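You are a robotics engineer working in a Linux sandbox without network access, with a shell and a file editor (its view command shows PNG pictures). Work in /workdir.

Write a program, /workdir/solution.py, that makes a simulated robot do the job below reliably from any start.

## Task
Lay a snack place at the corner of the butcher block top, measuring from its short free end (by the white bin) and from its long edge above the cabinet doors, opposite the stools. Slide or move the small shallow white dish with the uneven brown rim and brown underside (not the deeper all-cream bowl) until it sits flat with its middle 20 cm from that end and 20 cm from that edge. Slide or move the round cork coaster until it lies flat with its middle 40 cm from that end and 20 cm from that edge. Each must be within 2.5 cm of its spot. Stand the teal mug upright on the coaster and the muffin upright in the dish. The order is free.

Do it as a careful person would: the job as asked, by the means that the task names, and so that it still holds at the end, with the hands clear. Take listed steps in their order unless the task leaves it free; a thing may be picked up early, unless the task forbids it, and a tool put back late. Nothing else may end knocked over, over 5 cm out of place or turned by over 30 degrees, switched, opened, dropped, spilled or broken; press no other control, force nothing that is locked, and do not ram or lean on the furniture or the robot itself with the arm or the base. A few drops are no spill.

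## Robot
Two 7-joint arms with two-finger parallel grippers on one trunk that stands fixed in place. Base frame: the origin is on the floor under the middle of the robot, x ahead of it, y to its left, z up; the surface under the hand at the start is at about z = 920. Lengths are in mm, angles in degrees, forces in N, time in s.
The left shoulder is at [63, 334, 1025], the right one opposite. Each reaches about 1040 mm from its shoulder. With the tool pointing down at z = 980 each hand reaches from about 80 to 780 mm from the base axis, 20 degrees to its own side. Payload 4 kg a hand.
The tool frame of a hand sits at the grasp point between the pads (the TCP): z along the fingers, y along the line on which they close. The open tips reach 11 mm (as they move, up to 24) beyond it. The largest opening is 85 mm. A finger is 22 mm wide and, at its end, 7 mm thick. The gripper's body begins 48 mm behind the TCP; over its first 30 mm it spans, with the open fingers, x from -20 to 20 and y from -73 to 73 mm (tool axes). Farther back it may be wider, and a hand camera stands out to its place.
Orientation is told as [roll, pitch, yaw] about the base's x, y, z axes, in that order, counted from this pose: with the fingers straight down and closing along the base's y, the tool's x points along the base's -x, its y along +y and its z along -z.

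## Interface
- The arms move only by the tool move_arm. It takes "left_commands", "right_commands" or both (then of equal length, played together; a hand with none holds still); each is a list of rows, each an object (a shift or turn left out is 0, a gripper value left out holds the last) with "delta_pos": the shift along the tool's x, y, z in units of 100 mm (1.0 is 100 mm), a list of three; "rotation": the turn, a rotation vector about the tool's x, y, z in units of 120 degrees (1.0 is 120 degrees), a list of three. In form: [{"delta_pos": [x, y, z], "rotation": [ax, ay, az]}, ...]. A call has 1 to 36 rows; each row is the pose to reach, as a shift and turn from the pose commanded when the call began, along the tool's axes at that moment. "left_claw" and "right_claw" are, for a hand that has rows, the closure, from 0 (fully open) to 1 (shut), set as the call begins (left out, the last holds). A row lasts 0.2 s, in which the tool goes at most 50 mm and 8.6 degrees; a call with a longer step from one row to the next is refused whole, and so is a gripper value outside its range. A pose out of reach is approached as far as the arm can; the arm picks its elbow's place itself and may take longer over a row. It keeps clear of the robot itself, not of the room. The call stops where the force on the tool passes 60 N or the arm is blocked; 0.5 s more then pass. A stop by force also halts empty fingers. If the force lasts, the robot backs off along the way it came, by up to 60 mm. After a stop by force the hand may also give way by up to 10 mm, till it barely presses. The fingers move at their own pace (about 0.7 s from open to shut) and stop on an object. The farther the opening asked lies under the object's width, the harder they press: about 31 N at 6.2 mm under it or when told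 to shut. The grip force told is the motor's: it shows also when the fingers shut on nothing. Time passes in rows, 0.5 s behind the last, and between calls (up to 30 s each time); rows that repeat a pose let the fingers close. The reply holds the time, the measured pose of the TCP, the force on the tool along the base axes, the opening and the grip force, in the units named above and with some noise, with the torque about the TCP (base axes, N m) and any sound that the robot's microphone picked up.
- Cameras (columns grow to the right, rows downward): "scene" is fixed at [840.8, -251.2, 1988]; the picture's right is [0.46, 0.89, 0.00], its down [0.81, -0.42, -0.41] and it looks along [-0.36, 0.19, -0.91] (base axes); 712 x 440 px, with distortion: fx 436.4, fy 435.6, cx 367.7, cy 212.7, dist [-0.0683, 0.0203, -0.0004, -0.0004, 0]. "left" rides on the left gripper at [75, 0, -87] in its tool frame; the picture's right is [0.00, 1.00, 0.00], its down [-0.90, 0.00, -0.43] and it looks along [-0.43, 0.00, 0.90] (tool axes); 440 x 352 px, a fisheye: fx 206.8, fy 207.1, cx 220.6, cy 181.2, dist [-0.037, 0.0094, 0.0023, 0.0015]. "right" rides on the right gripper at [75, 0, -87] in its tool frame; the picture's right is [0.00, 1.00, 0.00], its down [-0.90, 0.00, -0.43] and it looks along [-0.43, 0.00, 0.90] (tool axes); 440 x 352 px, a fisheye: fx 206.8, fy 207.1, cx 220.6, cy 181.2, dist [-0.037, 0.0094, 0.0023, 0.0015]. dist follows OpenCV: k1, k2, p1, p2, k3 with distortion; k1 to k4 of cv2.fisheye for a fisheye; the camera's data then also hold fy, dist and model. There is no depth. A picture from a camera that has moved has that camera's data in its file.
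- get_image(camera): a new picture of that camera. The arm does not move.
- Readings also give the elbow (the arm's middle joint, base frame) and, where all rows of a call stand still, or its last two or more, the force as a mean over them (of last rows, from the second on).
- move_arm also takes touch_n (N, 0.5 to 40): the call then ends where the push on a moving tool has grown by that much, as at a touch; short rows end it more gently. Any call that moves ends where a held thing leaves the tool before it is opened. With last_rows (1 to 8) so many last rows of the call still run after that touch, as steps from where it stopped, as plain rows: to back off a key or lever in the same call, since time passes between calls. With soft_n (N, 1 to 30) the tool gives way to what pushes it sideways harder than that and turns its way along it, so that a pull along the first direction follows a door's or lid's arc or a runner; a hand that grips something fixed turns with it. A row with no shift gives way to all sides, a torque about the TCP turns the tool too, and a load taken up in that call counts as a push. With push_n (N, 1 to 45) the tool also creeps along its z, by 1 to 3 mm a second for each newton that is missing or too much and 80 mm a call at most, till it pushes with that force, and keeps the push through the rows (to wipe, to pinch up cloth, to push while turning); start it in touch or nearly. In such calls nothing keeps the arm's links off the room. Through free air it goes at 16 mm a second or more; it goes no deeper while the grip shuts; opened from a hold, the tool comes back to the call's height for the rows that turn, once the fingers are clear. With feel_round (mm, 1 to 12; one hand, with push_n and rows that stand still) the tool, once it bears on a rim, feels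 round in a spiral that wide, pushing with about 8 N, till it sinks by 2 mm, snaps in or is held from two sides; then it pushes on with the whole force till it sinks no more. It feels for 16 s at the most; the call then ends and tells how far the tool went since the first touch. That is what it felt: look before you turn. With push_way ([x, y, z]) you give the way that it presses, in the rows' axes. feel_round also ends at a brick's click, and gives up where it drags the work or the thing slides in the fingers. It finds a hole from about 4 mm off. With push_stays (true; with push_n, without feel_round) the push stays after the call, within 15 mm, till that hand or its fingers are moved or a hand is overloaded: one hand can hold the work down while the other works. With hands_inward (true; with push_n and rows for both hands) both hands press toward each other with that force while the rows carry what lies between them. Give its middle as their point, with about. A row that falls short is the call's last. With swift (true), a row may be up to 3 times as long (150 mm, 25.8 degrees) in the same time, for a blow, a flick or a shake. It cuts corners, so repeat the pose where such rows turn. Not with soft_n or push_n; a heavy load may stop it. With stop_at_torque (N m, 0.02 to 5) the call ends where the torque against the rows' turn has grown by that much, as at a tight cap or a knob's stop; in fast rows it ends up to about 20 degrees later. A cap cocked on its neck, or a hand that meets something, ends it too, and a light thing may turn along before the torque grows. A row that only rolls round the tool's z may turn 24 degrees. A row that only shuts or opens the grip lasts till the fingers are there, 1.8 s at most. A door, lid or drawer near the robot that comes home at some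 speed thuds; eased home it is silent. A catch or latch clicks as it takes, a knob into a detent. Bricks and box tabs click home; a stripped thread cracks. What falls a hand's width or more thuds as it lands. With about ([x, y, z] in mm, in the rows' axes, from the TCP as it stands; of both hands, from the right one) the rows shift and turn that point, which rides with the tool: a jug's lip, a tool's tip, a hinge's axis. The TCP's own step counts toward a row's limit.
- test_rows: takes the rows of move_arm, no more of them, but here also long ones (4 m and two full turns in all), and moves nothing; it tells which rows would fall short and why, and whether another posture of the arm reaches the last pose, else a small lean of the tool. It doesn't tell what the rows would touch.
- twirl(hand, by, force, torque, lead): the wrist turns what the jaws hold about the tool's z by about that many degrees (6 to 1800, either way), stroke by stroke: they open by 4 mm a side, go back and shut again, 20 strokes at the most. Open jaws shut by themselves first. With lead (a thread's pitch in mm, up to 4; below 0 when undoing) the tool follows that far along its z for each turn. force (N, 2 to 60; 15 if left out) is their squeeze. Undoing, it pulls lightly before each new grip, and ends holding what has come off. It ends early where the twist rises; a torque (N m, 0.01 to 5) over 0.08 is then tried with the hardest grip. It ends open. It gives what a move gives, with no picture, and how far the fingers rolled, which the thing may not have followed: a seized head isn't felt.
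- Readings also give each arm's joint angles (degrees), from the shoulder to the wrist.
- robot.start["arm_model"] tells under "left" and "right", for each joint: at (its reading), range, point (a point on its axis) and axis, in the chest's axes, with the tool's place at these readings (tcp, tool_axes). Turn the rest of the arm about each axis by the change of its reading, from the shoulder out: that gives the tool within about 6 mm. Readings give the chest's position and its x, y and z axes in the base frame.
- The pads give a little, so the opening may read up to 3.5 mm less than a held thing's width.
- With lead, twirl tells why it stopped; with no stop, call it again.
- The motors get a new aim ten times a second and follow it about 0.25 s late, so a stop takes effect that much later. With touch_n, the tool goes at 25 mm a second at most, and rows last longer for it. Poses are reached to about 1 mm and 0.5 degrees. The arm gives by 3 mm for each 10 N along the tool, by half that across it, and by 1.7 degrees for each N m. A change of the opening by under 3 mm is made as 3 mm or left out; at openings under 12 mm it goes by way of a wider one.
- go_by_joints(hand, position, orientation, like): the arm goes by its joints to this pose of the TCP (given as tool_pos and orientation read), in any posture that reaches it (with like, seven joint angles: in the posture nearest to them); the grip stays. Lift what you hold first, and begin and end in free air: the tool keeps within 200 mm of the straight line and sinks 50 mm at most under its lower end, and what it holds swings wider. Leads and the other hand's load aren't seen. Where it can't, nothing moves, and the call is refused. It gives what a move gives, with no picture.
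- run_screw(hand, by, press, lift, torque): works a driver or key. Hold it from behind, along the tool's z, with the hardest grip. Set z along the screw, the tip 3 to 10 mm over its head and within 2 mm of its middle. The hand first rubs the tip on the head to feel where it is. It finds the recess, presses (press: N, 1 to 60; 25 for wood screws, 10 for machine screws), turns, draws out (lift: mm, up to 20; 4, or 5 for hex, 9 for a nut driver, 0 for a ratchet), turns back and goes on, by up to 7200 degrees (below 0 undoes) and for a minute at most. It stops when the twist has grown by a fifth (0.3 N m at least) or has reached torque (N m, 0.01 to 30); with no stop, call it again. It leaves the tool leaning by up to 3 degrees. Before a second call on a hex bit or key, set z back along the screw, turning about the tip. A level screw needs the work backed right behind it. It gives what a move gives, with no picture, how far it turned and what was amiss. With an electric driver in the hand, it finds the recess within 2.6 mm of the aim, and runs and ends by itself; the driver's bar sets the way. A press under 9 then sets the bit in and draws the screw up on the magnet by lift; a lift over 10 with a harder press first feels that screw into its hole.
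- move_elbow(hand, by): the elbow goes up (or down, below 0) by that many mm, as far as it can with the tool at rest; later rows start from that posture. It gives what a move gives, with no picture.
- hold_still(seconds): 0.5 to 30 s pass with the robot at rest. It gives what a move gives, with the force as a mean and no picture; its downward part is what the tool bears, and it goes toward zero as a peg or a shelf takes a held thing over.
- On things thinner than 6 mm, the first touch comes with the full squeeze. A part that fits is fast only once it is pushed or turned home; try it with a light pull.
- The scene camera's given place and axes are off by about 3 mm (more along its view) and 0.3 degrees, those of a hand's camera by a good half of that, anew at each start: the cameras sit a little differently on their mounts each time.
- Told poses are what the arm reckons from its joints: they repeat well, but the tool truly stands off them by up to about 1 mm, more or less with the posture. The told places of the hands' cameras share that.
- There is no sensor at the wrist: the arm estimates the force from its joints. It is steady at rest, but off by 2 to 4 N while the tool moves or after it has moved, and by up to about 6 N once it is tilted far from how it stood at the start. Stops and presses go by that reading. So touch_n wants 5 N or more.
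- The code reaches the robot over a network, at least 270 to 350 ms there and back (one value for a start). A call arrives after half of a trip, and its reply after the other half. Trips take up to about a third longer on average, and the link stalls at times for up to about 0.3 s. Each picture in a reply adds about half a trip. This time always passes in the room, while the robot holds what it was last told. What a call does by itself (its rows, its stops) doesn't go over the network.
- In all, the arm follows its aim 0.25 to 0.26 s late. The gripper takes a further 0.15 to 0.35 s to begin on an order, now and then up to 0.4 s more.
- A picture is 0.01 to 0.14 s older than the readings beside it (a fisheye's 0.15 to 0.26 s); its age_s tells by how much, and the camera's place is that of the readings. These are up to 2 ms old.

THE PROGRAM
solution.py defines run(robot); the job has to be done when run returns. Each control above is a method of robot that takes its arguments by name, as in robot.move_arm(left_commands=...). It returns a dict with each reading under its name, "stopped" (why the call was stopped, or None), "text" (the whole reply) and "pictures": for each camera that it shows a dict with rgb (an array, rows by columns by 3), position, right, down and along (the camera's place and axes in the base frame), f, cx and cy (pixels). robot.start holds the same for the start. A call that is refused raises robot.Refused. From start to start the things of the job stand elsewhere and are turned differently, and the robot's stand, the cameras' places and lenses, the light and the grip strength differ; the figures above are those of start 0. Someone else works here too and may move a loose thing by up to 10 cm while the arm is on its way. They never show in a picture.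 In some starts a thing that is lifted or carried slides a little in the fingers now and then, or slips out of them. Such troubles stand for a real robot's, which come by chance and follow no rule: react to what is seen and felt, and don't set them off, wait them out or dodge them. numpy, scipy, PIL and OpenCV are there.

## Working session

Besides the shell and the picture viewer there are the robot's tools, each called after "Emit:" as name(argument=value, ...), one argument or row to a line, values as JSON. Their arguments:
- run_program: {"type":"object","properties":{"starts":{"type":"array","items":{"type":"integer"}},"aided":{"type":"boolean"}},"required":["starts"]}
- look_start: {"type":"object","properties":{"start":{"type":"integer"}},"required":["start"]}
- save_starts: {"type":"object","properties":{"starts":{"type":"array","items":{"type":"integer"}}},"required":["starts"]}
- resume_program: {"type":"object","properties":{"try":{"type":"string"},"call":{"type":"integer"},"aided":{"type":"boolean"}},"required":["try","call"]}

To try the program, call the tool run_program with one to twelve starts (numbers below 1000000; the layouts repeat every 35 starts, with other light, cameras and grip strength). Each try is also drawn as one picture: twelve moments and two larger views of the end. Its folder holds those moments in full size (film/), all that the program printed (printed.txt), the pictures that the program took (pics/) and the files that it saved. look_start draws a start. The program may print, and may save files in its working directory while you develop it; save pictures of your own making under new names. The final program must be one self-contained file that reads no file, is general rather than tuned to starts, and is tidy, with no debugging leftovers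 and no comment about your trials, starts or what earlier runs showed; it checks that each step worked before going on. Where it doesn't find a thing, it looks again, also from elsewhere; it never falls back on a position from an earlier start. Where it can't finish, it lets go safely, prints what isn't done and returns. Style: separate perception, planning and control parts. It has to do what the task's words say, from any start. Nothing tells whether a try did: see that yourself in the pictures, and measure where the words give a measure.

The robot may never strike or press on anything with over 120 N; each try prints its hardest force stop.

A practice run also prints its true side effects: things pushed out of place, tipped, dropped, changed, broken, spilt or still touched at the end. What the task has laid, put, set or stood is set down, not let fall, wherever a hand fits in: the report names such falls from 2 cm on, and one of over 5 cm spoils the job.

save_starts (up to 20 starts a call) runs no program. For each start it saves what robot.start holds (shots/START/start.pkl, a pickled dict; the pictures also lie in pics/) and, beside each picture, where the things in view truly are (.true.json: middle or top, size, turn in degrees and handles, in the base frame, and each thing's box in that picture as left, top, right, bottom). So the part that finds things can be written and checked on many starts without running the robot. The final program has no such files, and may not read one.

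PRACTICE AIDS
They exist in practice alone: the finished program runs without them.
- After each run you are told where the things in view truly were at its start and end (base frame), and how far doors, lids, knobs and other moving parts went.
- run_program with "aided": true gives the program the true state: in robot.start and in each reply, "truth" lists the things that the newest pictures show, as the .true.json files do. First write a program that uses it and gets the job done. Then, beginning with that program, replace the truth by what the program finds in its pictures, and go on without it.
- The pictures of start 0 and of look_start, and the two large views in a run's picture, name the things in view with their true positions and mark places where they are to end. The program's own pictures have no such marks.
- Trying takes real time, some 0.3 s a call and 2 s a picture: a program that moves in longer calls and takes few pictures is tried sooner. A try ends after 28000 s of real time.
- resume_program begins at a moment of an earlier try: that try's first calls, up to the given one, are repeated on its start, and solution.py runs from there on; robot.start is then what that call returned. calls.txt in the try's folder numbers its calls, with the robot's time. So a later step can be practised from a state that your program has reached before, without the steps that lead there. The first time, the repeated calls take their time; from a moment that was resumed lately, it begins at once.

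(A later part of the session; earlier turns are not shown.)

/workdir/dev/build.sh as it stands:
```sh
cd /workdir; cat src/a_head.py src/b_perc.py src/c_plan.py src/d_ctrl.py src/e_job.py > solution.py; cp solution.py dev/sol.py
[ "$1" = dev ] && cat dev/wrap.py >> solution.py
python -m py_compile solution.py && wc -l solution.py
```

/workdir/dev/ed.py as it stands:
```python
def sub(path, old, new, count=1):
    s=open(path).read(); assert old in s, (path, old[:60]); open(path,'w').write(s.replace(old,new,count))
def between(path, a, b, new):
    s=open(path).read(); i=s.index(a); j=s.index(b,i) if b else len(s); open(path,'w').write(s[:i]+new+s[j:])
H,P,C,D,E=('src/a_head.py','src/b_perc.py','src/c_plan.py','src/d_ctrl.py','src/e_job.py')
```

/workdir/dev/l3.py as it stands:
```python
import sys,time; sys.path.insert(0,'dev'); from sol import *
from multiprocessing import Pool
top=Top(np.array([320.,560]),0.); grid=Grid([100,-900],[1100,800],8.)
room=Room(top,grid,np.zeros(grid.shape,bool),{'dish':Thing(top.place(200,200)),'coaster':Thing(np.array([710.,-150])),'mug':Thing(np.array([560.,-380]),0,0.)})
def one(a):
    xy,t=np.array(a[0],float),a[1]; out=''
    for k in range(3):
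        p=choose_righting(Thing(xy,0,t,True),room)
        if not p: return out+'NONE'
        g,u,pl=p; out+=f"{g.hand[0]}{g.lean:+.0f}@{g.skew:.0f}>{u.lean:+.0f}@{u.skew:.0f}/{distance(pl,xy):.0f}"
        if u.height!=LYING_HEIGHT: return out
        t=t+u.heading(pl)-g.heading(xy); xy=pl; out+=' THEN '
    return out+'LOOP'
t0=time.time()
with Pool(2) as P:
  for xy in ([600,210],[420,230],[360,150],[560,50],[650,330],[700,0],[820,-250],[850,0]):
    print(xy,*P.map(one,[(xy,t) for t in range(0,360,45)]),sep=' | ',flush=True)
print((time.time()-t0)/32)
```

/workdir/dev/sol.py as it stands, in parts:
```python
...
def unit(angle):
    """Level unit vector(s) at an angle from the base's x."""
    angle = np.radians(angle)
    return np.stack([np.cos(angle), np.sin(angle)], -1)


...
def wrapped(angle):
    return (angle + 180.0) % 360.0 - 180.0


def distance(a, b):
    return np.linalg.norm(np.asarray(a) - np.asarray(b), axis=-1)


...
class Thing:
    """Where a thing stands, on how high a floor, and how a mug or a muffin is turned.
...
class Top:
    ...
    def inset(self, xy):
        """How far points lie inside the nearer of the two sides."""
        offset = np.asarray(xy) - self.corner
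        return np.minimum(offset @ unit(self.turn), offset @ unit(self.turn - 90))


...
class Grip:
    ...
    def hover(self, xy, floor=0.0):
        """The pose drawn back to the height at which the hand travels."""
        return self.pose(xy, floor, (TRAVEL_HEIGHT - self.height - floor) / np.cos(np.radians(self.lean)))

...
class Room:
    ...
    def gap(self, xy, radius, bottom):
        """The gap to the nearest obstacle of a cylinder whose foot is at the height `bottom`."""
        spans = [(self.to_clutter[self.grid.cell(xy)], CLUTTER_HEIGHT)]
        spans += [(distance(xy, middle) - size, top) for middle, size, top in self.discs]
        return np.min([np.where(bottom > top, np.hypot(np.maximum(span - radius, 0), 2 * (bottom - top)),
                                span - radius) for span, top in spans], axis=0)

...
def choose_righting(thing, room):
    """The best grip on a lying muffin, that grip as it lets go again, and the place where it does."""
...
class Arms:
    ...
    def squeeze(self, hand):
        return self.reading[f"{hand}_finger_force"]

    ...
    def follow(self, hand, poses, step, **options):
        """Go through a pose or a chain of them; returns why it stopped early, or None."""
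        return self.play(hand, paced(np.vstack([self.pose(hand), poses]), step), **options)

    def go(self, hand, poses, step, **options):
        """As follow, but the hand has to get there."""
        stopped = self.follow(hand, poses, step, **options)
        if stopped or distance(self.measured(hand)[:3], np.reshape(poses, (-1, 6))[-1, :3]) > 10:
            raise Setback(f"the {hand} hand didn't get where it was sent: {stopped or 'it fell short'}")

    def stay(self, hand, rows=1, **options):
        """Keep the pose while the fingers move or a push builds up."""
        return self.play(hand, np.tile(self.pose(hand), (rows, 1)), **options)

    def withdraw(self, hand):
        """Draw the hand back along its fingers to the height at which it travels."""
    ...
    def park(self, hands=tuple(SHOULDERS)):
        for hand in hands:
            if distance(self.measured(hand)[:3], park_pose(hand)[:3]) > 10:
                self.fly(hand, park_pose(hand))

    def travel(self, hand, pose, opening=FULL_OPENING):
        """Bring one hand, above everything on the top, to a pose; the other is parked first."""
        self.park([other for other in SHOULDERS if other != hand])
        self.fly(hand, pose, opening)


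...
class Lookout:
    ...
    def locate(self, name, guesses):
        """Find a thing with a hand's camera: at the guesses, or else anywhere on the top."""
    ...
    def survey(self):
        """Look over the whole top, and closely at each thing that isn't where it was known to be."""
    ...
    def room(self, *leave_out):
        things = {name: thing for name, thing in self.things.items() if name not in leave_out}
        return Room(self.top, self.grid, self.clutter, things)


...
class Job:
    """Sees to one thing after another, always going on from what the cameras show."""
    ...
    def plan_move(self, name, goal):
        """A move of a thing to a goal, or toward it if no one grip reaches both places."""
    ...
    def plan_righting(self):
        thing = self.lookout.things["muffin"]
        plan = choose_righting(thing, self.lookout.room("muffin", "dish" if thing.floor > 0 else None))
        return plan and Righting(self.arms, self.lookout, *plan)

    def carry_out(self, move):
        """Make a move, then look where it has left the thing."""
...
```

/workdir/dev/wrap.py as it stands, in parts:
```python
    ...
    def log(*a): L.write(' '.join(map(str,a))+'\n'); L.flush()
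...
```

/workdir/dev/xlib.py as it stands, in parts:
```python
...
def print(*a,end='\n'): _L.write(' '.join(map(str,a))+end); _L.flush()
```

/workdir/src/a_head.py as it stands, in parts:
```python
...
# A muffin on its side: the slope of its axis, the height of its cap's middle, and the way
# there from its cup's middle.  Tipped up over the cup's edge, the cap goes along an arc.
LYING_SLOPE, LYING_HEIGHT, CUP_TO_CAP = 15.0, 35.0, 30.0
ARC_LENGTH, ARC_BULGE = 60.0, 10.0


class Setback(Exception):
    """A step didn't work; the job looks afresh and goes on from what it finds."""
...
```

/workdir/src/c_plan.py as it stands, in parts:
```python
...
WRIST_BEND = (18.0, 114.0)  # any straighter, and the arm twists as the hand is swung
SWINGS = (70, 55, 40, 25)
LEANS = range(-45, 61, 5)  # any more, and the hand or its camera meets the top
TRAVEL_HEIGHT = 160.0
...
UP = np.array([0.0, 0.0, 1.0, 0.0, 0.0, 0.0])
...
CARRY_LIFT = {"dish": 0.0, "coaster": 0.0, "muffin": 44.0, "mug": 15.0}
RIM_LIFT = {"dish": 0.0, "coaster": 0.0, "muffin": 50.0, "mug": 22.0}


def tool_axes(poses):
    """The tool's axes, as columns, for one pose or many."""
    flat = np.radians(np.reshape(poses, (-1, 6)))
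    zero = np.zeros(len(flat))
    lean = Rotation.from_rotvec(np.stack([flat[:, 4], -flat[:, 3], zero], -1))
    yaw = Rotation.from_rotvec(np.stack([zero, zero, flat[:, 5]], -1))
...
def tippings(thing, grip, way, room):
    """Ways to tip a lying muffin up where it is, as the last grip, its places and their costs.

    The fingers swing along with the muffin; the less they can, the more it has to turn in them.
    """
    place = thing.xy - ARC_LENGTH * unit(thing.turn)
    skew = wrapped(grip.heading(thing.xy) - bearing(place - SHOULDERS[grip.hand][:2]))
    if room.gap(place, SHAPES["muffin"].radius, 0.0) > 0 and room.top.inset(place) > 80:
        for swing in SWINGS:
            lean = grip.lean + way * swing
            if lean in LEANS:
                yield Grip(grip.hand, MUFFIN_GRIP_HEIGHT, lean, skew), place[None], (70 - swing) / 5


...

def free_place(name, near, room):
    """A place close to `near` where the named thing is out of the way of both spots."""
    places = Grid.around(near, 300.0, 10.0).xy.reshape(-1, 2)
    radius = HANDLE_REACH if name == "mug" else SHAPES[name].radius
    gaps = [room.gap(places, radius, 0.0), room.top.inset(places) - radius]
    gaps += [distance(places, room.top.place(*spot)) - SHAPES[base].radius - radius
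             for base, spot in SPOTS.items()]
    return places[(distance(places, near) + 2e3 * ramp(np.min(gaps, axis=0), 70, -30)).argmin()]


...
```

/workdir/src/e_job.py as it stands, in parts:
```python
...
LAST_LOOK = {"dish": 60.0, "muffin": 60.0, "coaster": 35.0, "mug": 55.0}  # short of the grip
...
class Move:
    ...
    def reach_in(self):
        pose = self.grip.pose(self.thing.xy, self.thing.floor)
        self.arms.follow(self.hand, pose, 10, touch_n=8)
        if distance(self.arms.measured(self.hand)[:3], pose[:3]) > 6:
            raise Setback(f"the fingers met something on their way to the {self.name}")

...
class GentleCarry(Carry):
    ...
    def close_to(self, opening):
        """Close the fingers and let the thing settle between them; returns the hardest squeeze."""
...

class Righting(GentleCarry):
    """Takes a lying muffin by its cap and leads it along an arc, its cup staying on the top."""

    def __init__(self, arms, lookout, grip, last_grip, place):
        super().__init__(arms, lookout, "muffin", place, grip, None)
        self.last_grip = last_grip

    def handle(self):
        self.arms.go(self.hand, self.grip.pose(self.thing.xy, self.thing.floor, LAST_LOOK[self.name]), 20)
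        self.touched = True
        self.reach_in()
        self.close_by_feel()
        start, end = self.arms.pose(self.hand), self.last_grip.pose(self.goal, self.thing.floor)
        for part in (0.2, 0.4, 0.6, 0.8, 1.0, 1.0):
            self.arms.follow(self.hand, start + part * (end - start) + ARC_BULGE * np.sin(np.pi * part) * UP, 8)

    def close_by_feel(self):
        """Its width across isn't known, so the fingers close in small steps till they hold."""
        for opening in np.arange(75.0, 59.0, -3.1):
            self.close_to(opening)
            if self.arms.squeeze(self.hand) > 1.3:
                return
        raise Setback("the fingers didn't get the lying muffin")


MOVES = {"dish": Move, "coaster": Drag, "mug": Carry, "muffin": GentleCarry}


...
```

```bash
cd /workdir && cat > /tmp/e2.py <<'EOF'
import sys; sys.path.insert(0,'dev')
from ed import *
sub(H,'''# there from its cup's middle.  Tipped up over the cup's edge, the cap goes along an arc.
LYING_SLOPE, LYING_HEIGHT, CUP_TO_CAP = 15.0, 35.0, 30.0
ARC_LENGTH, ARC_BULGE = 60.0, 10.0
''','''# there from its cup's middle.
LYING_SLOPE, LYING_HEIGHT, CUP_TO_CAP = 15.0, 35.0, 30.0
''')
sub(C,"SWINGS = (70, 55, 40, 25)\n","")
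sub(C,'''RIM_LIFT = {"dish": 0.0, "coaster": 0.0, "muffin": 50.0, "mug": 22.0}
''','''RIM_LIFT = {"dish": 0.0, "coaster": 0.0, "muffin": 50.0, "mug": 22.0}

# How a lying muffin's cap is led, as parts of the way and rises over the straight line: tipped
# up along an arc that keeps the cup's edge on the top, or shifted clear of the top.
TIPPING = ((0.15, 8.0), (0.35, 10.0), (0.55, 6.0), (0.75, 1.0), (1.0, -5.0))
SHIFTING = ((0.0, 30.0), (0.5, 30.0), (1.0, 30.0), (1.0, 3.0))
TIPPING_LENGTH = 68.0
''')
sub(C,"thing.xy - ARC_LENGTH * unit","thing.xy - TIPPING_LENGTH * unit")
sub(C,"for swing in SWINGS:","for swing in (70, 55, 40):")
sub(C,"place[None], (70 - swing) / 5","place[None], (70 - swing) / 2.5")
sub(C,'''def free_place''','''def righting_path(thing, grip, last, place):
    start, end = grip.pose(thing.xy, thing.floor), last.pose(place, thing.floor)
    return [start + part * (end - start) + rise * UP
            for part, rise in (TIPPING if last.height > grip.height else SHIFTING)]


def free_place''')
between(E,'class Righting','MOVES =','''class Righting(GentleCarry):
    """Takes a lying muffin by its cap and tips it up, or lays it where that can be done."""

    def __init__(self, arms, lookout, grip, last, place):
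        super().__init__(arms, lookout, "muffin", place, grip, None)
        self.path = righting_path(self.thing, grip, last, place)

    def handle(self):
        self.arms.go(self.hand, self.grip.pose(self.thing.xy, self.thing.floor, LAST_LOOK[self.name]), 20)
        self.touched = True
        self.reach_in()
        self.close_by_feel()
        for pose in self.path:
            for _ in range(3):
                if not self.arms.follow(self.hand, pose, 10):
                    break

    def close_by_feel(self):
        """Its width across isn't known, so the fingers close in small steps till they hold."""
        for opening in np.arange(75.0, 56.0, -3.1):
            self.close_to(opening)
            if self.arms.squeeze(self.hand) > 1.8:
                return
        raise Setback("the fingers didn't get the lying muffin")


''')
EOF
python /tmp/e2.py && bash dev/build.sh dev && python dev/l3.py
cat > dev/rlog.sh <<'EOF'
grep -E "RIGHTING|rows=|PRINT|sight muffin" runs/$1/log.txt | sed -E 's/ +/ /g; s/j3 -?[0-9]+//; s/\| [a-z]+//; s/(left|right) rows//; s/stopped in row//; s/(left|right)_claw/c/; s/np.float64//g; s/, roll=180.0, ahead=0.0, aside=0.0, opening=85.0, closed=0.0//g; s/F \[[^]]*\]//; s/\((left|right) hand\): the held thing left the tool.*/LEFT/; s/(\.[0-9])[0-9]+/\1/g; s/t=[0-9.]+ //' | cut -c1-230 | awk '/^RIGHTING/{f=1} /^sight/{if(f)print; f=0} f' | grep -vE "w (7[0-9]\.[0-9]|8[45]\.[0-9]|69\.[0-9]) 0\.[0-9] .*tilt7[3-9]"
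EOF
```

```text
1451 solution.py
[600, 210] | l+0@13>+0@90/85 THEN l+35@-90>-35@-82/68 | l-15@58>+40@64/68 | l+40@-77>-15@-70/68 | l+0@-32>+0@-90/85 THEN l+35@-90>-35@-82/68 | l+0@13>+0@90/85 THEN l-35@-90>+35@-98/68 | l+35@58>-5@52/68 | l-25@-77>+45@-84/68 | l+0@-32>+0@-90/85 THEN l-35@-90>+35@-98/68
[420, 230] | l+0@16>+0@90/134 THEN l-35@90>+35@98/68 | l+0@61>+0@90/134 THEN l-35@90>+35@98/68 | l+35@-74>-35@-64/68 | l+20@-29>-20@-24/68 | l+20@16>-20@14/68 | l+0@61>+0@90/134 THEN l-35@-90>+35@-98/68 | l-35@-74>+35@-84/68 | l+0@-29>+0@-90/134 THEN l-35@-90>+35@-98/68
[360, 150] | l+0@32>+0@90/134 THEN l+35@-90>-35@-82/68 | l+0@77>+0@90/134 THEN l+35@-90>-35@-82/68 | l+0@-58>+0@-90/134 THEN l+35@-90>-35@-82/68 | r-20@77>+50@83/68 | l+20@32>-20@27/68 | l+40@77>-30@66/68 | l+0@-58>+0@-90/134 THEN l-35@-90>+35@-98/68 | l+0@-13>+0@-90/134 THEN l-35@-90>+35@-98/68
[560, 50] | l-5@30>+35@34/68 | l-15@75>+55@81/68 | l+40@-60>+0@-55/68 | l+0@-15>+0@-90/85 THEN l-35@90>+35@98/68 | l+0@30>+0@90/85 THEN l-35@-90>+35@-98/68 | l+50@75>-5@68/68 | l-10@-60>+45@-67/68 | l+0@-15>+0@-90/85 THEN l-35@-90>+35@-98/68
[650, 330] | l+0@0>+0@-90/300 THEN l-35@-90>+35@-98/68 | l+0@45>+0@90/300 THEN l+35@-90>-35@-82/68 | l+25@-90>-15@-83/68 | l+0@-45>+0@-90/216 THEN l+35@-90>-35@-82/68 | l+0@0>+0@-90/216 THEN l+35@-90>-35@-82/68 | l+0@45>+0@90/300 THEN l-35@-90>+35@-98/68 | l+0@-90>+0@-90/300 THEN l-35@-90>+35@-98/68 | l+0@-45>+0@-90/300 THEN l-35@-90>+35@-98/68
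[700, 0] | r+20@-28>+20@-90/255 THEN r+35@90>-35@82/68 | r+15@17>+15@90/216 THEN r-35@90>+35@98/68 | r+35@62>+35@90/255 THEN r-45@90>+25@98/68 | l+15@-17>+15@-90/216 THEN l-35@90>+35@98/68 | r+20@-28>+20@-90/255 THEN r-45@90>+25@98/68 | r+15@17>+15@90/216 THEN r-35@-90>+35@-98/68 | r+35@62>+35@90/255 THEN r+35@90>-35@82/68 | l+15@-17>+15@-90/216 THEN l-35@-90>+35@-98/68
[820, -250] | r+20@-6>+20@90/300 THEN r+0@-90>+0@-90/134 THEN r+35@-90>-35@-82/68 | r+25@39>+25@90/300 THEN r+0@-90>+0@-90/134 THEN r+35@-90>-35@-82/68 | NONE | NONE | r+20@-6>+20@90/300 THEN r+0@-90>+0@-90/134 THEN r-45@-90>+25@-98/68 | r+25@39>+25@90/300 THEN r+0@-90>+0@-90/134 THEN r-45@-90>+25@-98/68 | NONE | NONE
[850, 0] | l+40@23>+40@90/300 THEN l+40@-90>-30@-83/68 | NONE | NONE | l+40@-22>+40@-90/300 THEN l+40@-90>-30@-83/68 | l+40@23>+40@90/300 THEN l-40@-90>+30@-97/68 | NONE | NONE | l+40@-22>+40@-90/300 THEN l-40@-90>+30@-97/68
0.4251245930790901
```

Emit:
resume_program(
  try="035_start1005",
  call=66,
  aided=true,
)

```text
start 1005: the program ran to its end; ended at 516 s after 197 calls; force stops 0; side effects: none; picture: runs/045_start1005/film.png
truly, at the start (base frame, mm): game dish middle [610.0, 324.0, 941.0], turned 172.0 degrees; butcher block top top [830.0, -170.0, 920.0], turned 90.0 degrees; coaster middle [710.0, -150.0, 923.0], turned 90.0 degrees; mug middle [599.0, -407.0, 968.0], turned -16.0 degrees; muffin middle [726.0, 15.0, 957.0], turned 154.0 degrees; sponge middle [660.0, -240.0, 934.0]
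truly, at the end (base frame, mm): game dish middle [526.0, 353.0, 941.0], turned 172.0 degrees; butcher block top top [830.0, -170.0, 920.0], turned 90.0 degrees; coaster middle [525.0, 150.0, 923.0], turned 118.0 degrees; mug middle [544.0, 161.0, 975.0], turned 29.0 degrees; muffin middle [530.0, 350.0, 964.0], turned 129.0 degrees; jerky pouch middle [465.0, -1005.0, 1020.0], turned -180.0 degrees
The snack place is laid.
```

```bash
cd /workdir && bash dev/rlog.sh 045_start1005
```

```text
RIGHTING Thing(xy=array([588.6, 177.4]), floor=0.0, turn=144.8, lying=True) (Grip(hand='left', height=35.0, lean=0, skew=(-18.5)), Grip(hand='left', height=35.0, lean=0, skew=-90), array([528.6, 117.4]))
 #49 =1 {'c': 0.1} [589.3, 177.1, 956.7]  w 64.0 9.9   [595. 171.] z953.0 tilt73 yaw-161.0 
 #51 =2 {} [589.5, 177.2, 955.8]  w 68.9 0.7   [595. 171.] z953.0 tilt73 yaw-161.0 
 #52 =1 {'c': 0.2} [589.2, 177.2, 956.1]  w 66.8 1.5   [595. 171.] z953.0 tilt73 yaw-161.0 
 #53 =2 {} [589.2, 177.1, 955.8]  w 66.4 1.7   [595. 171.] z953.0 tilt73 yaw-161.0 
 #54 =1 {'c': 0.2} [589.0, 176.9, 956.1]  w 63.6 2.6   [595. 171.] z953.0 tilt73 yaw-162.0 
 #55 =2 {} [589.1, 177.0, 955.6]  w 63.6 2.2   [595. 171.] z953.0 tilt73 yaw-161.0 
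 #56 =5 {} [588.5, 177.9, 985.1]  w 63.2 0.8   [592. 174.] z980.0 tilt61 yaw-178.0 
 #57 =8 {} [558.8, 147.6, 984.6]  w 63.2 1.4   [559. 142.] z979.0 tilt61 yaw142.0 
 #58 =8 {} [528.6, 116.6, 985.9]  w 62.8 0.8   [534. 123.] z953.0 tilt72 yaw118.0 
 #59 =4 {} [528.8, 116.4, 985.5]  w 62.8 0.4   [535. 123.] z953.0 tilt73 yaw120.0 STOP  1 LEFT
 #60 =4 {} [528.4, 117.9, 957.0]  w 62.8 0.1   [534. 125.] z953.0 tilt74 yaw131.0 
sight muffin [535.8 133.3] err [2.8 7.3] floor 0.0 lying turn 73.2 130.0
RIGHTING Thing(xy=array([535.9, 133.2]), floor=0.0, turn=73.0, lying=True) (Grip(hand='left', height=35.0, lean=35, skew=(-83.9)), Grip(hand='left', height=50.0, lean=-35, skew=(-76.5)), array([516.1, 68.2]))
 #79 =1 {'c': 0.1} [536.6, 133.7, 956.5]  w 68.5 7.2   [532. 126.] z953.0 tilt73 yaw129.0 
 #80 =2 {} [536.5, 133.9, 955.3]  w 71.6 1.4   [533. 126.] z953.0 tilt74 yaw130.0 STOP  1 LEFT
 #83 =1 {'c': 0.2} [536.8, 134.3, 956.1]  w 66.4 1.9   [532. 125.] z953.0 tilt73 yaw128.0 
 #84 =2 {} [536.7, 134.0, 955.7]  w 65.9 0.5   [532. 125.] z953.0 tilt73 yaw128.0 
 #85 =2 {} [536.7, 134.0, 955.7]  w 65.9 1.3   [532. 125.] z953.0 tilt73 yaw128.0 
 #86 =1 {'c': 0.2} [536.8, 134.3, 956.1]  w 64.0 2.4   [532. 125.] z953.0 tilt73 yaw128.0 
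 #87 =2 {} [536.8, 134.2, 956.0]  w 64.0 2.4   [532. 125.] z953.0 tilt73 yaw127.0 
 #88 =3 {} [532.7, 123.0, 964.6]  w 63.6 1.3   [528. 116.] z960.0 tilt60 yaw111.0 
 #89 =3 {} [529.3, 110.8, 970.1]  w 63.6 1.4   [525. 105.] z964.0 tilt46 yaw103.0 
 #90 =3 {} [524.5, 97.3, 969.8]  w 64.0 1.8   [521. 93.] z964.0 tilt32 yaw98.0 
 #91 =3 {} [521.0, 85.0, 966.7]  w 64.0 2.1   [518. 82.] z962.0 tilt16 yaw96.0 
 #92 =4 {} [516.8, 67.4, 965.3]  w 64.0 1.9   [514. 65.] z959.0 tilt3 yaw95.0 
 #93 =1 {'c': 0.0} [516.4, 66.9, 964.9]  w 85.3 0.1   [512. 63.] z957.0 tilt0 yaw95.0 
 #94 =8 {} [493.1, -10.2, 1080.0]  w 85.3 0.0   [512. 63.] z957.0 tilt0 yaw95.0 
 #96 =1 {'c': 0.0} [470.2, 94.9, 1180.6]  w 85.3 0.0   [512. 63.] z957.0 tilt0 yaw95.0 
sight muffin [511.1 60.2] err [-0.9 -2.8] floor 0.0 turn 96.0 95.0
```

```bash
cd /workdir && sed -i 's/^SHIFTING = .*/SHIFTING = ((0.0, 22.0), (0.5, 22.0), (1.0, 22.0), (1.0, 3.0))/' src/c_plan.py && bash dev/build.sh dev && cat dev/sol.py dev/x2.py dev/wrap.py > solution.py && python -c "import solution"
```

```text
1451 solution.py
```

Emit:
run_program(
  starts=[101,104,125,13,131,134],
  aided=true,
)

```text
start 101: the program crashed; ended at 274 s after 134 calls; force stops 0; side effects: muffin tipped; picture: runs/046_start101/film.png
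truly, at the start (base frame, mm): game dish middle [497.0, -60.0, 941.0], turned 163.0 degrees; butcher block top top [780.0, -220.0, 920.0], turned 90.0 degrees; coaster middle [660.0, -200.0, 923.0], turned 90.0 degrees; mug middle [381.0, -301.0, 968.0], turned -36.0 degrees; muffin middle [679.0, -49.0, 957.0], turned -167.0 degrees; sponge middle [610.0, -290.0, 934.0]
truly, at the end (base frame, mm): game dish middle [478.0, 308.0, 941.0], turned -159.0 degrees; butcher block top top [780.0, -220.0, 920.0], turned 90.0 degrees; coaster middle [660.0, -200.0, 923.0], turned 90.0 degrees; mug middle [381.0, -301.0, 968.0], turned -36.0 degrees; muffin middle [605.0, 36.0, 951.0], turned -170.0 degrees; sponge middle [610.0, -290.0, 934.0]
LAID toward -131
STATE Thing(xy=array([516.7,  39. ]), floor=0.0, turn=200.0, lying=False)
LAID toward 96
STATE Thing(xy=array([604.3,  46.2]), floor=0.0, turn=97.99470950754115, lying=True)
Traceback (most recent call last):
  File "solution.py", line 1494, in run
    try: _run(P())
         ~~~~^^^^^
  File "solution.py", line 1443, in run
    print('RIGHT',mv.hand,mv.grip.lean,mv.turned.lean,round(mv.grip.skew),round(mv.turned.skew),round(distance(th.xy,SHOULDERS[mv.hand][:2])),round(distance(mv.goal,th.xy)))
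                                       ^^^^^^^^^
AttributeError: 'Righting' object has no attribute 'turned'

start 104: the program ran to its end; ended at 267 s after 135 calls; force stops 0; side effects: none; picture: runs/046_start104/film.png
truly, at the start (base frame, mm): game dish middle [494.0, -64.0, 941.0], turned -60.0 degrees; butcher block top top [780.0, -320.0, 920.0], turned 90.0 degrees; coaster middle [660.0, -300.0, 923.0], turned 90.0 degrees; mug middle [417.0, -333.0, 968.0], turned -160.0 degrees; muffin middle [687.0, -73.0, 957.0], turned -41.0 degrees; sponge middle [610.0, -390.0, 934.0]
truly, at the end (base frame, mm): game dish middle [478.0, 209.0, 941.0], turned -34.0 degrees; butcher block top top [780.0, -320.0, 920.0], turned 90.0 degrees; coaster middle [660.0, -300.0, 923.0], turned 90.0 degrees; mug middle [417.0, -333.0, 968.0], turned -160.0 degrees; muffin middle [617.0, -26.0, 957.0], turned -42.0 degrees
LAID toward -82
STATE Thing(xy=array([ 607.6, -106.4]), floor=0.0, turn=324.0, lying=False)
LAID toward 99
STATE Thing(xy=array([616.9, -23.8]), floor=0.0, turn=320.0, lying=False)

start 125: the program crashed; ended at 278 s after 142 calls; force stops 0; side effects: muffin tipped; picture: runs/046_start125/film.png
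truly, at the start (base frame, mm): game dish middle [484.0, 65.0, 941.0], turned 128.0 degrees; butcher block top top [680.0, -220.0, 920.0], turned 90.0 degrees; coaster middle [560.0, -200.0, 923.0], turned 90.0 degrees; mug middle [327.0, -383.0, 968.0], turned -159.0 degrees; muffin middle [705.0, -186.0, 957.0], turned 63.0 degrees; sponge middle [510.0, -290.0, 934.0]; spoon middle [621.0, -390.0, 923.0], turned 98.0 degrees
truly, at the end (base frame, mm): game dish middle [369.0, 313.0, 941.0], turned 149.0 degrees; butcher block top top [680.0, -220.0, 920.0], turned 90.0 degrees; coaster middle [560.0, -200.0, 923.0], turned 90.0 degrees; mug middle [327.0, -383.0, 968.0], turned -159.0 degrees; muffin middle [606.0, 61.0, 952.0], turned 68.0 degrees; jerky pouch middle [315.0, -1055.0, 1020.0], turned -180.0 degrees; wooden catch-all bowl middle [315.0, -1100.0, 970.0], turned 90.0 degrees
LAID toward -46
STATE Thing(xy=array([ 699.5, -166.3]), floor=0.0, turn=72.0, lying=False)
LAID toward -62
STATE Thing(xy=array([609.8,  49.9]), floor=0.0, turn=-64.40883654745365, lying=True)
Traceback (most recent call last):
  File "solution.py", line 1494, in run
    try: _run(P())
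         ~~~~^^^^^
  File "solution.py", line 1443, in run
    print('RIGHT',mv.hand,mv.grip.lean,mv.turned.lean,round(mv.grip.skew),round(mv.turned.skew),round(distance(th.xy,SHOULDERS[mv.hand][:2])),round(distance(mv.goal,th.xy)))
                                       ^^^^^^^^^
AttributeError: 'Righting' object has no attribute 'turned'

start 13: the program ran to its end; ended at 222 s after 110 calls; force stops 0; side effects: none; picture: runs/046_start13/film.png
truly, at the start (base frame, mm): game dish middle [783.0, 3.0, 941.0], turned -176.0 degrees; butcher block top top [780.0, -220.0, 920.0], turned 90.0 degrees; coaster middle [660.0, -200.0, 923.0], turned 90.0 degrees; mug middle [371.0, -277.0, 968.0], turned 145.0 degrees; muffin middle [651.0, -45.0, 957.0], turned 171.0 degrees; sponge middle [610.0, -290.0, 934.0]
truly, at the end (base frame, mm): game dish middle [474.0, 309.0, 941.0], turned -156.0 degrees; butcher block top top [780.0, -220.0, 920.0], turned 90.0 degrees; coaster middle [660.0, -200.0, 923.0], turned 90.0 degrees; mug middle [371.0, -277.0, 968.0], turned 145.0 degrees; muffin middle [615.0, 10.0, 957.0], turned 174.0 degrees
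LAID toward 87
STATE Thing(xy=array([658.6,  72.9]), floor=0.0, turn=176.0, lying=False)
SETBACK the muffin slipped out of the fingers

start 131: the program crashed; ended at 192 s after 94 calls; force stops 0; side effects: muffin tipped; picture: runs/046_start131/film.png
truly, at the start (base frame, mm): game dish middle [744.0, 240.0, 941.0], turned -13.0 degrees; butcher block top top [830.0, -270.0, 920.0], turned 90.0 degrees; coaster middle [710.0, -250.0, 923.0], turned 90.0 degrees; mug middle [467.0, -468.0, 968.0], turned -46.0 degrees; muffin middle [715.0, 19.0, 957.0], turned -11.0 degrees
truly, at the end (base frame, mm): game dish middle [526.0, 260.0, 941.0], turned -17.0 degrees; butcher block top top [830.0, -270.0, 920.0], turned 90.0 degrees; coaster middle [710.0, -250.0, 923.0], turned 90.0 degrees; mug middle [467.0, -468.0, 968.0], turned -46.0 degrees; muffin middle [558.0, -146.0, 953.0], turned 43.0 degrees; sponge middle [660.0, -340.0, 934.0]
LAID toward -13
STATE Thing(xy=array([ 567.4, -147.4]), floor=0.0, turn=-14.951611750587736, lying=True)
Traceback (most recent call last):
  File "solution.py", line 1494, in run
    try: _run(P())
         ~~~~^^^^^
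  File "solution.py", line 1443, in run
    print('RIGHT',mv.hand,mv.grip.lean,mv.turned.lean,round(mv.grip.skew),round(mv.turned.skew),round(distance(th.xy,SHOULDERS[mv.hand][:2])),round(distance(mv.goal,th.xy)))
                                       ^^^^^^^^^
AttributeError: 'Righting' object has no attribute 'turned'

start 134: the program ran to its end; ended at 301 s after 149 calls; force stops 0; side effects: none; picture: runs/046_start134/film.png
truly, at the start (base frame, mm): game dish middle [423.0, 41.0, 941.0], turned -135.0 degrees; butcher block top top [680.0, -220.0, 920.0], turned 90.0 degrees; coaster middle [560.0, -200.0, 923.0], turned 90.0 degrees; mug middle [233.0, -180.0, 968.0], turned 126.0 degrees; muffin middle [699.0, -168.0, 957.0], turned 80.0 degrees; sponge middle [510.0, -290.0, 934.0]; spoon middle [621.0, -390.0, 923.0], turned 98.0 degrees
truly, at the end (base frame, mm): game dish middle [373.0, 313.0, 941.0], turned -117.0 degrees; butcher block top top [680.0, -220.0, 920.0], turned 90.0 degrees; coaster middle [560.0, -200.0, 923.0], turned 90.0 degrees; mug middle [233.0, -180.0, 968.0], turned 126.0 degrees; muffin middle [529.0, 75.0, 958.0], turned 116.0 degrees; jerky pouch middle [315.0, -1055.0, 1020.0], turned -180.0 degrees; mints pouch middle [300.0, -1100.0, 1017.0], turned -180.0 degrees; wooden catch-all bowl middle [315.0, -1100.0, 970.0], turned 90.0 degrees
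LAID toward -52
STATE Thing(xy=array([566.2, 133.5]), floor=0.0, turn=124.0, lying=False)
LAID toward 53
STATE Thing(xy=array([531.9,  72.9]), floor=0.0, turn=116.0, lying=False)
```

```bash
cd /workdir && cat > dev/x2.py <<'EOF'

def knock(job,rng):
    """practice only: lay the muffin on its side in some direction"""
    a=job.arms; L=job.lookout; th=L.things['muffin']; room=L.room('muffin')
    for _ in range(60):
        d=rng.uniform(0,360); far=th.xy+TIPPING_LENGTH*unit(d)
        if room.gap(far,50,0)<15 or L.top.inset(far)<130: continue
        lying=Thing(far,0.0,d,True); plan=choose_righting(lying,room)
        if plan and plan[1].height!=LYING_HEIGHT: break
    else:
        job.carry_out(job.plan_move('muffin',free_place('muffin',rng.uniform([520,-150],[620,150]),room))); return
    low,up,near=plan
    mv=Righting(a,L,up,low,th.xy); h=up.hand
    a.travel(h,up.hover(th.xy)); a.go(h,up.pose(th.xy,0,60),20); mv.reach_in(); mv.close_by_feel()
    s,e=up.pose(th.xy),low.pose(far)
    for part,rise in ((.25,2),(.5,4),(.75,4),(1,1)):
        for _ in range(3):
            if not a.follow(h,s+part*(e-s)+rise*UP,10): break
    a.stay(h,opening=85); a.withdraw(h)
    print('LAID toward',round(wrapped(d)))
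    L.locate('muffin',[far])

def run(robot):
    job=Job(robot); L=job.lookout
    for _ in range(3):
        try: L.survey(); break
        except Setback as e: print('SETBACK',e)
    rng=np.random.default_rng(int(abs(robot.start['left_tool_pos'][0]*1000))+SEED); done=0
    for k in range(12):
        try:
            if 'muffin' not in L.things: L.survey()
            if 'muffin' not in L.things: print('LOST'); break
            if not L.things['muffin'].lying:
                if done>=N: break
                knock(job,rng); continue
            th=L.things['muffin']; mv=job.plan_righting()
            if not mv: print('NO PLAN'); break
            job.carry_out(mv); new=L.things.get('muffin'); done+=bool(new and not new.lying)
            print('TIP' if len(mv.path)==len(TIPPING) else 'SHIFT',mv.hand,mv.grip.lean,round(mv.grip.skew),'swing',round(distance(mv.path[-1][3:5],mv.grip.pose(th.xy)[3:5])),'->',new and ('lying' if new.lying else 'UP'))
        except Setback as e: print('SETBACK',e)
    job.arms.park()
SEED=0; N=3
EOF
cat dev/sol.py dev/x2.py dev/wrap.py > solution.py && python -c "import solution"
```

```text
(no output)
```

Emit:
resume_program(
  try="046_start131",
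  call=94,
  aided=true,
)

```text
start 131: the program ran to its end; ended at 517 s after 168 calls; force stops 0; side effects: none; picture: runs/047_start131/film.png
truly, at the start (base frame, mm): game dish middle [744.0, 240.0, 941.0], turned -13.0 degrees; butcher block top top [830.0, -270.0, 920.0], turned 90.0 degrees; coaster middle [710.0, -250.0, 923.0], turned 90.0 degrees; mug middle [467.0, -468.0, 968.0], turned -46.0 degrees; muffin middle [715.0, 19.0, 957.0], turned -11.0 degrees
truly, at the end (base frame, mm): game dish middle [526.0, 260.0, 941.0], turned -17.0 degrees; butcher block top top [830.0, -270.0, 920.0], turned 90.0 degrees; coaster middle [710.0, -250.0, 923.0], turned 90.0 degrees; mug middle [467.0, -468.0, 968.0], turned -46.0 degrees; muffin middle [548.0, -163.0, 957.0], turned 66.0 degrees
TIP right -10 -36 swing 40 -> UP
LAID toward -56
TIP right -35 -83 swing 70 -> UP
LAID toward -33
LAID toward 131
TIP right 40 -79 swing 70 -> UP
```

Emit:
resume_program(
  try="046_start101",
  call=134,
  aided=true,
)

```text
start 101: the program ran to its end; ended at 896 s after 302 calls; force stops 0; side effects: muffin broken; picture: runs/048_start101/film.png
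truly, at the start (base frame, mm): game dish middle [497.0, -60.0, 941.0], turned 163.0 degrees; butcher block top top [780.0, -220.0, 920.0], turned 90.0 degrees; coaster middle [660.0, -200.0, 923.0], turned 90.0 degrees; mug middle [381.0, -301.0, 968.0], turned -36.0 degrees; muffin middle [679.0, -49.0, 957.0], turned -167.0 degrees; sponge middle [610.0, -290.0, 934.0]
truly, at the end (base frame, mm): game dish middle [478.0, 308.0, 941.0], turned -159.0 degrees; butcher block top top [780.0, -220.0, 920.0], turned 90.0 degrees; coaster middle [660.0, -200.0, 923.0], turned 90.0 degrees; mug middle [381.0, -301.0, 968.0], turned -36.0 degrees; muffin middle [426.0, -85.0, 957.0], turned 139.0 degrees
TIP right 15 63 swing 40 -> UP
LAID toward 81
SHIFT left 15 -77 swing 6 -> lying
TIP left -35 88 swing 70 -> UP
LAID toward -19
LAID toward -109
LAID toward 26
TIP left -15 72 swing 70 -> lying
TIP left -15 74 swing 70 -> UP
```

Emit:
resume_program(
  try="046_start125",
  call=142,
  aided=true,
)

```text
start 125: the program ran to its end; ended at 602 s after 169 calls; force stops 0; side effects: none; picture: runs/049_start125/film.png
truly, at the start (base frame, mm): game dish middle [484.0, 65.0, 941.0], turned 128.0 degrees; butcher block top top [680.0, -220.0, 920.0], turned 90.0 degrees; coaster middle [560.0, -200.0, 923.0], turned 90.0 degrees; mug middle [327.0, -383.0, 968.0], turned -159.0 degrees; muffin middle [705.0, -186.0, 957.0], turned 63.0 degrees; sponge middle [510.0, -290.0, 934.0]; spoon middle [621.0, -390.0, 923.0], turned 98.0 degrees
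truly, at the end (base frame, mm): game dish middle [369.0, 313.0, 941.0], turned 149.0 degrees; butcher block top top [680.0, -220.0, 920.0], turned 90.0 degrees; coaster middle [560.0, -200.0, 923.0], turned 90.0 degrees; mug middle [327.0, -383.0, 968.0], turned -159.0 degrees; muffin middle [534.0, 160.0, 957.0], turned 60.0 degrees; jerky pouch middle [315.0, -1055.0, 1020.0], turned -180.0 degrees; wooden catch-all bowl middle [315.0, -1100.0, 970.0], turned 90.0 degrees
SHIFT left 5 -37 swing 4 -> UP
LAID toward 55
TIP left -35 73 swing 70 -> UP
LAID toward -155
TIP left 30 58 swing 55 -> lying
TIP left 35 54 swing 55 -> UP
```

```bash
cd /workdir && bash dev/rlog.sh 048_start101 | cut -c1-130 | grep -vE "^RIGHTING.*xy=array" | awk '{print}' | grep -vE " 0\.[0-9]   .*tilt0" | head -120; echo; grep -E "rows=" runs/048_start101/log.txt | awk '{for(i=1;i<=NF;i++) if($i=="w" && $(i+2)>4.5){print}}' | cut -c1-170
```

```text
 #52 =1 {'c': 0.2} [604.5, 44.5, 954.3]  w 68.4 11.8   [606. 36.] z951.0 tilt76 yaw-170.0 STOP  1 LEFT
 #53 =2 {} [604.5, 44.3, 953.3]  w 66.7 1.4   [606. 36.] z952.0 tilt76 yaw-170.0 STOP  2 LEFT
 #54 =2 {} [604.5, 44.4, 953.3]  w 66.7 0.7   [606. 36.] z952.0 tilt76 yaw-170.0 
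 #55 =1 {'c': 0.2} [604.5, 44.2, 954.0]  w 61.9 3.6   [606. 36.] z951.0 tilt76 yaw-170.0 
 #56 =2 {} [604.5, 44.3, 954.0]  w 61.9 3.6   [606. 36.] z951.0 tilt76 yaw-170.0 
 #57 =2 {} [604.8, 36.7, 964.3]  w 61.7 3.3   [606. 29.] z961.0 tilt72 yaw-169.0 
 #58 =3 {} [607.7, 21.7, 970.6]  w 61.7 3.8   [609. 14.] z966.0 tilt64 yaw-167.0 
 #59 =2 {} [609.0, 9.0, 968.3]  w 61.7 3.4   [611. 2.] z963.0 tilt55 yaw-165.0 
 #60 =2 {} [612.0, -4.4, 968.4]  w 61.7 3.5   [613. -10.] z962.0 tilt49 yaw-164.0 
 #61 =3 {} [614.0, -21.6, 967.1]  w 61.7 3.5   [615. -25.] z964.0 tilt30 yaw-160.0 STOP  3 LEFT
 #62 =1 {} [613.3, -20.7, 966.8]  w 61.9 3.7   [614. -25.] z964.0 tilt31 yaw-161.0 
 #63 =1 {'c': 0.0} [613.5, -20.9, 965.0]  w 85.2 0.2   [622. -34.] z963.0 tilt19 yaw-156.0 
sight muffin [616.6 -43.3] err [-1.4 3.7] floor 0.0 turn 208.0 -154.0
 #80 =1 {'c': 0.1} [616.5, -43.0, 971.7]  w 66.7 2.4   [618. -47.] z957.0 tilt0 yaw-155.0 
 #82 =2 {} [616.3, -42.9, 969.4]  w 68.9 1.1   [618. -47.] z957.0 tilt0 yaw-155.0 
 #83 =1 {'c': 0.2} [616.3, -42.5, 970.0]  w 64.8 2.6   [618. -47.] z957.0 tilt0 yaw-155.0 
 #84 =2 {} [616.3, -42.6, 969.6]  w 64.8 2.2   [618. -47.] z957.0 tilt0 yaw-156.0 
 #85 =3 {} [619.2, -26.8, 968.8]  w 64.8 3.1   [620. -35.] z962.0 tilt14 yaw-157.0 
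 #86 =3 {} [622.0, -9.4, 965.3]  w 64.8 2.5   [622. -20.] z964.0 tilt35 yaw-161.0 
 #87 =3 {} [624.5, 6.7, 963.2]  w 64.8 2.0   [625. -4.] z964.0 tilt43 yaw-164.0 
 #88 =3 {} [626.6, 23.8, 956.6]  w 64.3 1.9   [627. 14.] z960.0 tilt58 yaw-170.0 
PRINT LAID toward 81
sight muffin [623.4 40.1] err [ 3.4 11.1] floor 0.0 lying turn 74.9 168.0
 #102 =1 {'c': 0.1} [623.8, 40.0, 957.3]  w 60.7 7.3   [621. 28.] z951.0 tilt76 yaw167.0 
 #104 =2 {} [623.9, 40.2, 954.4]  w 68.9 0.4   [621. 28.] z951.0 tilt76 yaw167.0 
 #105 =1 {'c': 0.2} [623.8, 40.6, 953.6]  w 66.5 2.1   [621. 28.] z952.0 tilt76 yaw167.0 STOP  1 LEFT
 #106 =2 {} [623.8, 40.6, 953.6]  w 66.5 1.1   [621. 28.] z952.0 tilt76 yaw167.0 
 #107 =2 {} [623.8, 40.6, 953.6]  w 66.5 1.4   [621. 28.] z952.0 tilt76 yaw167.0 
 #108 =1 {'c': 0.2} [623.9, 40.5, 954.3]  w 62.4 3.6   [621. 28.] z951.0 tilt76 yaw167.0 
 #109 =2 {} [623.9, 40.5, 954.2]  w 62.4 3.8   [621. 28.] z951.0 tilt76 yaw167.0 
 #110 =4 {} [623.2, 40.1, 976.8]  w 62.4 3.0   [620. 28.] z974.0 tilt76 yaw167.0 
 #111 =13 {} [533.3, 39.6, 976.7]  w 62.4 3.3   [528. 28.] z974.0 tilt76 yaw156.0 
 #112 =13 {} [443.0, 40.4, 977.1]  w 62.4 2.8   [436. 30.] z974.0 tilt76 yaw144.0 
 #113 =3 {} [442.8, 40.0, 957.1]  w 62.4 3.3   [435. 30.] z954.0 tilt76 yaw144.0 
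sight muffin [443.2 38.7] err [7.2 8.7] floor 0.0 lying turn 49.6 143.0
 #127 =1 {'c': 0.1} [443.1, 38.3, 954.9]  w 68.9 0.1   [436. 28.] z951.0 tilt76 yaw144.0 STOP  1 LEFT
 #128 =2 {} [443.1, 38.3, 955.0]  w 68.9 0.6   [436. 29.] z951.0 tilt76 yaw144.0 
 #129 =1 {'c': 0.2} [443.8, 38.6, 955.6]  w 64.8 2.9   [436. 28.] z951.0 tilt76 yaw144.0 
 #130 =2 {} [443.7, 38.5, 955.3]  w 64.8 2.6   [436. 28.] z951.0 tilt76 yaw144.0 
 #131 =3 {} [436.3, 30.8, 965.0]  w 64.3 1.3   [429. 21.] z958.0 tilt62 yaw147.0 
 #132 =3 {} [427.9, 20.6, 970.8]  w 64.3 2.0   [422. 13.] z962.0 tilt51 yaw149.0 
 #133 =3 {} [419.3, 11.4, 970.0]  w 64.3 3.4   [416. 6.] z964.0 tilt40 yaw152.0 STOP  3 LEFT
 #134 =1 {} [418.9, 10.1, 969.7]  w 64.3 3.5   [416. 5.] z964.0 tilt39 yaw152.0 
 #135 =3 {} [410.6, -1.2, 968.4]  w 64.8 3.2   [408. -5.] z964.0 tilt23 yaw154.0 
 #136 =4 {} [399.0, -12.3, 963.8]  w 64.3 2.5   [398. -15.] z959.0 tilt3 yaw155.0 
sight muffin [393.4 -14.3] err [-2.6 2.7] floor 0.0 turn 156.0 155.0
 #152 =1 {'c': 0.1} [392.8, -13.3, 969.9]  w 70.8 1.5   [397. -15.] z958.0 tilt0 yaw157.0 
 #153 =2 {} [392.9, -13.3, 969.6]  w 70.8 1.8   [397. -15.] z958.0 tilt0 yaw157.0 
 #154 =1 {'c': 0.1} [392.7, -13.3, 970.1]  w 68.4 2.1   [397. -15.] z958.0 tilt0 yaw157.0 
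 #155 =2 {} [392.7, -13.3, 970.1]  w 68.4 2.2   [397. -15.] z958.0 tilt0 yaw157.0 
 #156 =3 {} [409.0, -20.2, 967.5]  w 68.4 1.9   [411. -21.] z958.0 tilt0 yaw157.0 STOP  3 LEFT
 #157 =1 {} [409.5, -19.4, 968.7]  w 68.4 1.2   [411. -20.] z959.0 tilt0 yaw157.0 
 #158 =3 {} [426.2, -25.7, 966.4]  w 68.4 1.9   [426. -26.] z958.0 tilt1 yaw157.0 
 #159 =3 {} [441.7, -29.7, 963.3]  w 68.4 2.6   [441. -30.] z958.0 tilt0 yaw157.0 
 #160 =3 {} [457.1, -36.3, 955.7]  w 68.4 1.9   [454. -35.] z958.0 tilt0 yaw159.0 
PRINT LAID toward -19
sight muffin [450.9 -31.9] err [-3.1 4.1] floor 0.0 turn 160.0 159.0
 #178 =1 {'c': 0.1} [451.6, -31.3, 970.6]  w 68.4 1.1   [450. -35.] z957.0 tilt0 yaw158.0 
 #179 =2 {} [451.6, -31.4, 970.5]  w 68.4 1.2   [450. -35.] z957.0 tilt0 yaw158.0 
 #180 =1 {'c': 0.2} [451.3, -32.1, 969.7]  w 66.0 1.7   [450. -36.] z958.0 tilt0 yaw158.0 STOP  1 LEFT
 #181 =2 {} [451.3, -32.0, 969.7]  w 66.0 1.5   [450. -36.] z958.0 tilt0 yaw158.0 
 #182 =1 {'c': 0.2} [451.2, -32.1, 969.3]  w 63.6 1.3   [450. -36.] z958.0 tilt0 yaw158.0 STOP  1 LEFT
 #183 =2 {} [451.2, -32.1, 969.3]  w 63.1 1.9   [450. -36.] z958.0 tilt0 yaw158.0 
 #184 =3 {} [445.8, -48.2, 968.1]  w 63.1 0.9   [445. -50.] z958.0 tilt1 yaw157.0 
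 #185 =3 {} [439.9, -63.7, 966.5]  w 63.1 1.9   [439. -65.] z958.0 tilt1 yaw157.0 
 #186 =3 {} [434.1, -80.4, 963.5]  w 63.6 2.6   [433. -82.] z957.0 tilt0 yaw158.0 
 #187 =3 {} [429.7, -96.3, 956.2]  w 63.1 2.7   [430. -95.] z957.0 tilt0 yaw156.0 
PRINT LAID toward -109
sight muffin [427.1 -92.3] err [-2.9 2.7] floor 0.0 turn 156.0 156.0
 #213 =1 {'c': 0.2} [426.3, -92.1, 969.8]  w 64.3 2.1   [431. -92.] z957.0 tilt1 yaw150.0 
 #214 =2 {} [426.4, -92.1, 969.7]  w 64.3 1.9   [431. -92.] z957.0 tilt1 yaw150.0 
 #215 =4 {} [438.0, -86.9, 968.4]  w 64.3 2.2   [438. -89.] z960.0 tilt9 yaw148.0 STOP  3 LEFT
 #216 =1 {} [442.3, -84.9, 967.9]  w 64.3 1.9   [442. -87.] z961.0 tilt9 yaw148.0 
 #217 =4 {} [457.5, -77.6, 967.4]  w 64.3 2.0   [455. -81.] z964.0 tilt25 yaw146.0 
 #218 =4 {} [473.9, -69.9, 962.1]  w 64.3 1.9   [471. -74.] z962.0 tilt47 yaw140.0 
 #219 =4 {} [487.4, -62.9, 956.6]  w 64.3 0.8   [484. -67.] z958.0 tilt64 yaw132.0 
PRINT LAID toward 26
sight muffin [494.9 -43.9] err [ 6.9 10.1] floor 0.0 lying turn 31.1 124.0
 #243 =1 {'c': 0.2} [495.4, -44.0, 955.5]  w 64.1 2.3   [485. -51.] z951.0 tilt76 yaw125.0 
 #244 =2 {} [495.3, -43.9, 954.7]  w 64.1 2.1   [485. -51.] z951.0 tilt76 yaw125.0 
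 #245 =3 {} [485.9, -49.5, 964.7]  w 64.1 1.7   [477. -56.] z959.0 tilt60 yaw129.0 
 #246 =3 {} [475.1, -55.0, 970.1]  w 64.1 1.3   [467. -60.] z962.0 tilt50 yaw132.0 
 #247 =3 {} [462.0, -63.5, 968.5]  w 67.2 0.3   [464. -63.] z963.0 tilt45 yaw133.0 STOP  3 LEFT
 #248 =1 {} [463.0, -63.2, 969.0]  w 66.0 0.0   [480. -53.] z951.0 tilt76 yaw125.0 STOP  1 LEFT
 #249 =1 {} [463.1, -63.2, 969.2]  w 66.0 0.2   [480. -53.] z951.0 tilt76 yaw125.0 
 #250 =3 {} [451.4, -70.3, 968.2]  w 66.0 0.1   [480. -53.] z951.0 tilt76 yaw125.0 
 #251 =4 {} [436.3, -78.8, 965.5]  w 66.0 0.1   [480. -53.] z951.0 tilt76 yaw125.0 
sight muffin [486.9 -42.5] err [ 6.9 10.5] floor 0.0 lying turn 31.4 125.0
 #278 =2 {} [487.8, -42.6, 955.2]  w 69.1 1.2   [477. -50.] z951.0 tilt76 yaw127.0 
 #280 =1 {'c': 0.2} [487.7, -43.0, 954.3]  w 66.0 0.6   [477. -50.] z951.0 tilt76 yaw127.0 STOP  1 LEFT
 #281 =2 {} [487.9, -42.8, 954.3]  w 66.0 1.0   [478. -50.] z951.0 tilt76 yaw127.0 
 #282 =1 {'c': 0.2} [488.2, -42.6, 955.4]  w 61.9 2.8   [478. -50.] z951.0 tilt76 yaw127.0 
 #283 =2 {} [488.1, -42.7, 955.1]  w 61.9 2.9   [478. -50.] z951.0 tilt76 yaw127.0 
 #284 =3 {} [478.5, -48.1, 964.7]  w 61.7 2.1   [469. -55.] z958.0 tilt62 yaw130.0 
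 #285 =3 {} [466.9, -55.2, 969.9]  w 61.9 1.9   [459. -61.] z961.0 tilt52 yaw133.0 
 #286 =3 {} [455.8, -62.8, 971.3]  w 61.7 3.1   [450. -67.] z964.0 tilt39 yaw135.0 
 #287 =3 {} [443.0, -69.5, 966.6]  w 61.7 3.3   [439. -73.] z963.0 tilt23 yaw137.0 STOP  3 LEFT
 #288 =1 {} [443.5, -69.8, 966.8]  w 61.7 2.5   [440. -73.] z964.0 tilt22 yaw137.0 
 #289 =4 {} [430.0, -78.8, 965.0]  w 61.7 2.5   [427. -82.] z961.0 tilt6 yaw137.0 
sight muffin [422.5 -81.8] err [-3.5 3.2] floor 0.0 turn 140.0 139.0

  #52 t=384.0 right rows=1 {'right_claw': 0.23} [604.5, 44.5, 954.3] F [0.7, 0.0, 1.4] w 68.4 11.8 j3 -7 | muffin [606.  36.] z951.0 tilt76 yaw-170.0 STOP stopped in row 
  #102 t=484.8 left rows=1 {'left_claw': 0.19} [623.8, 40.0, 957.3] F [0.3, 2.1, 4.7] w 60.7 7.3 j3 -8 | muffin [621.  28.] z951.0 tilt76 yaw167.0   
```

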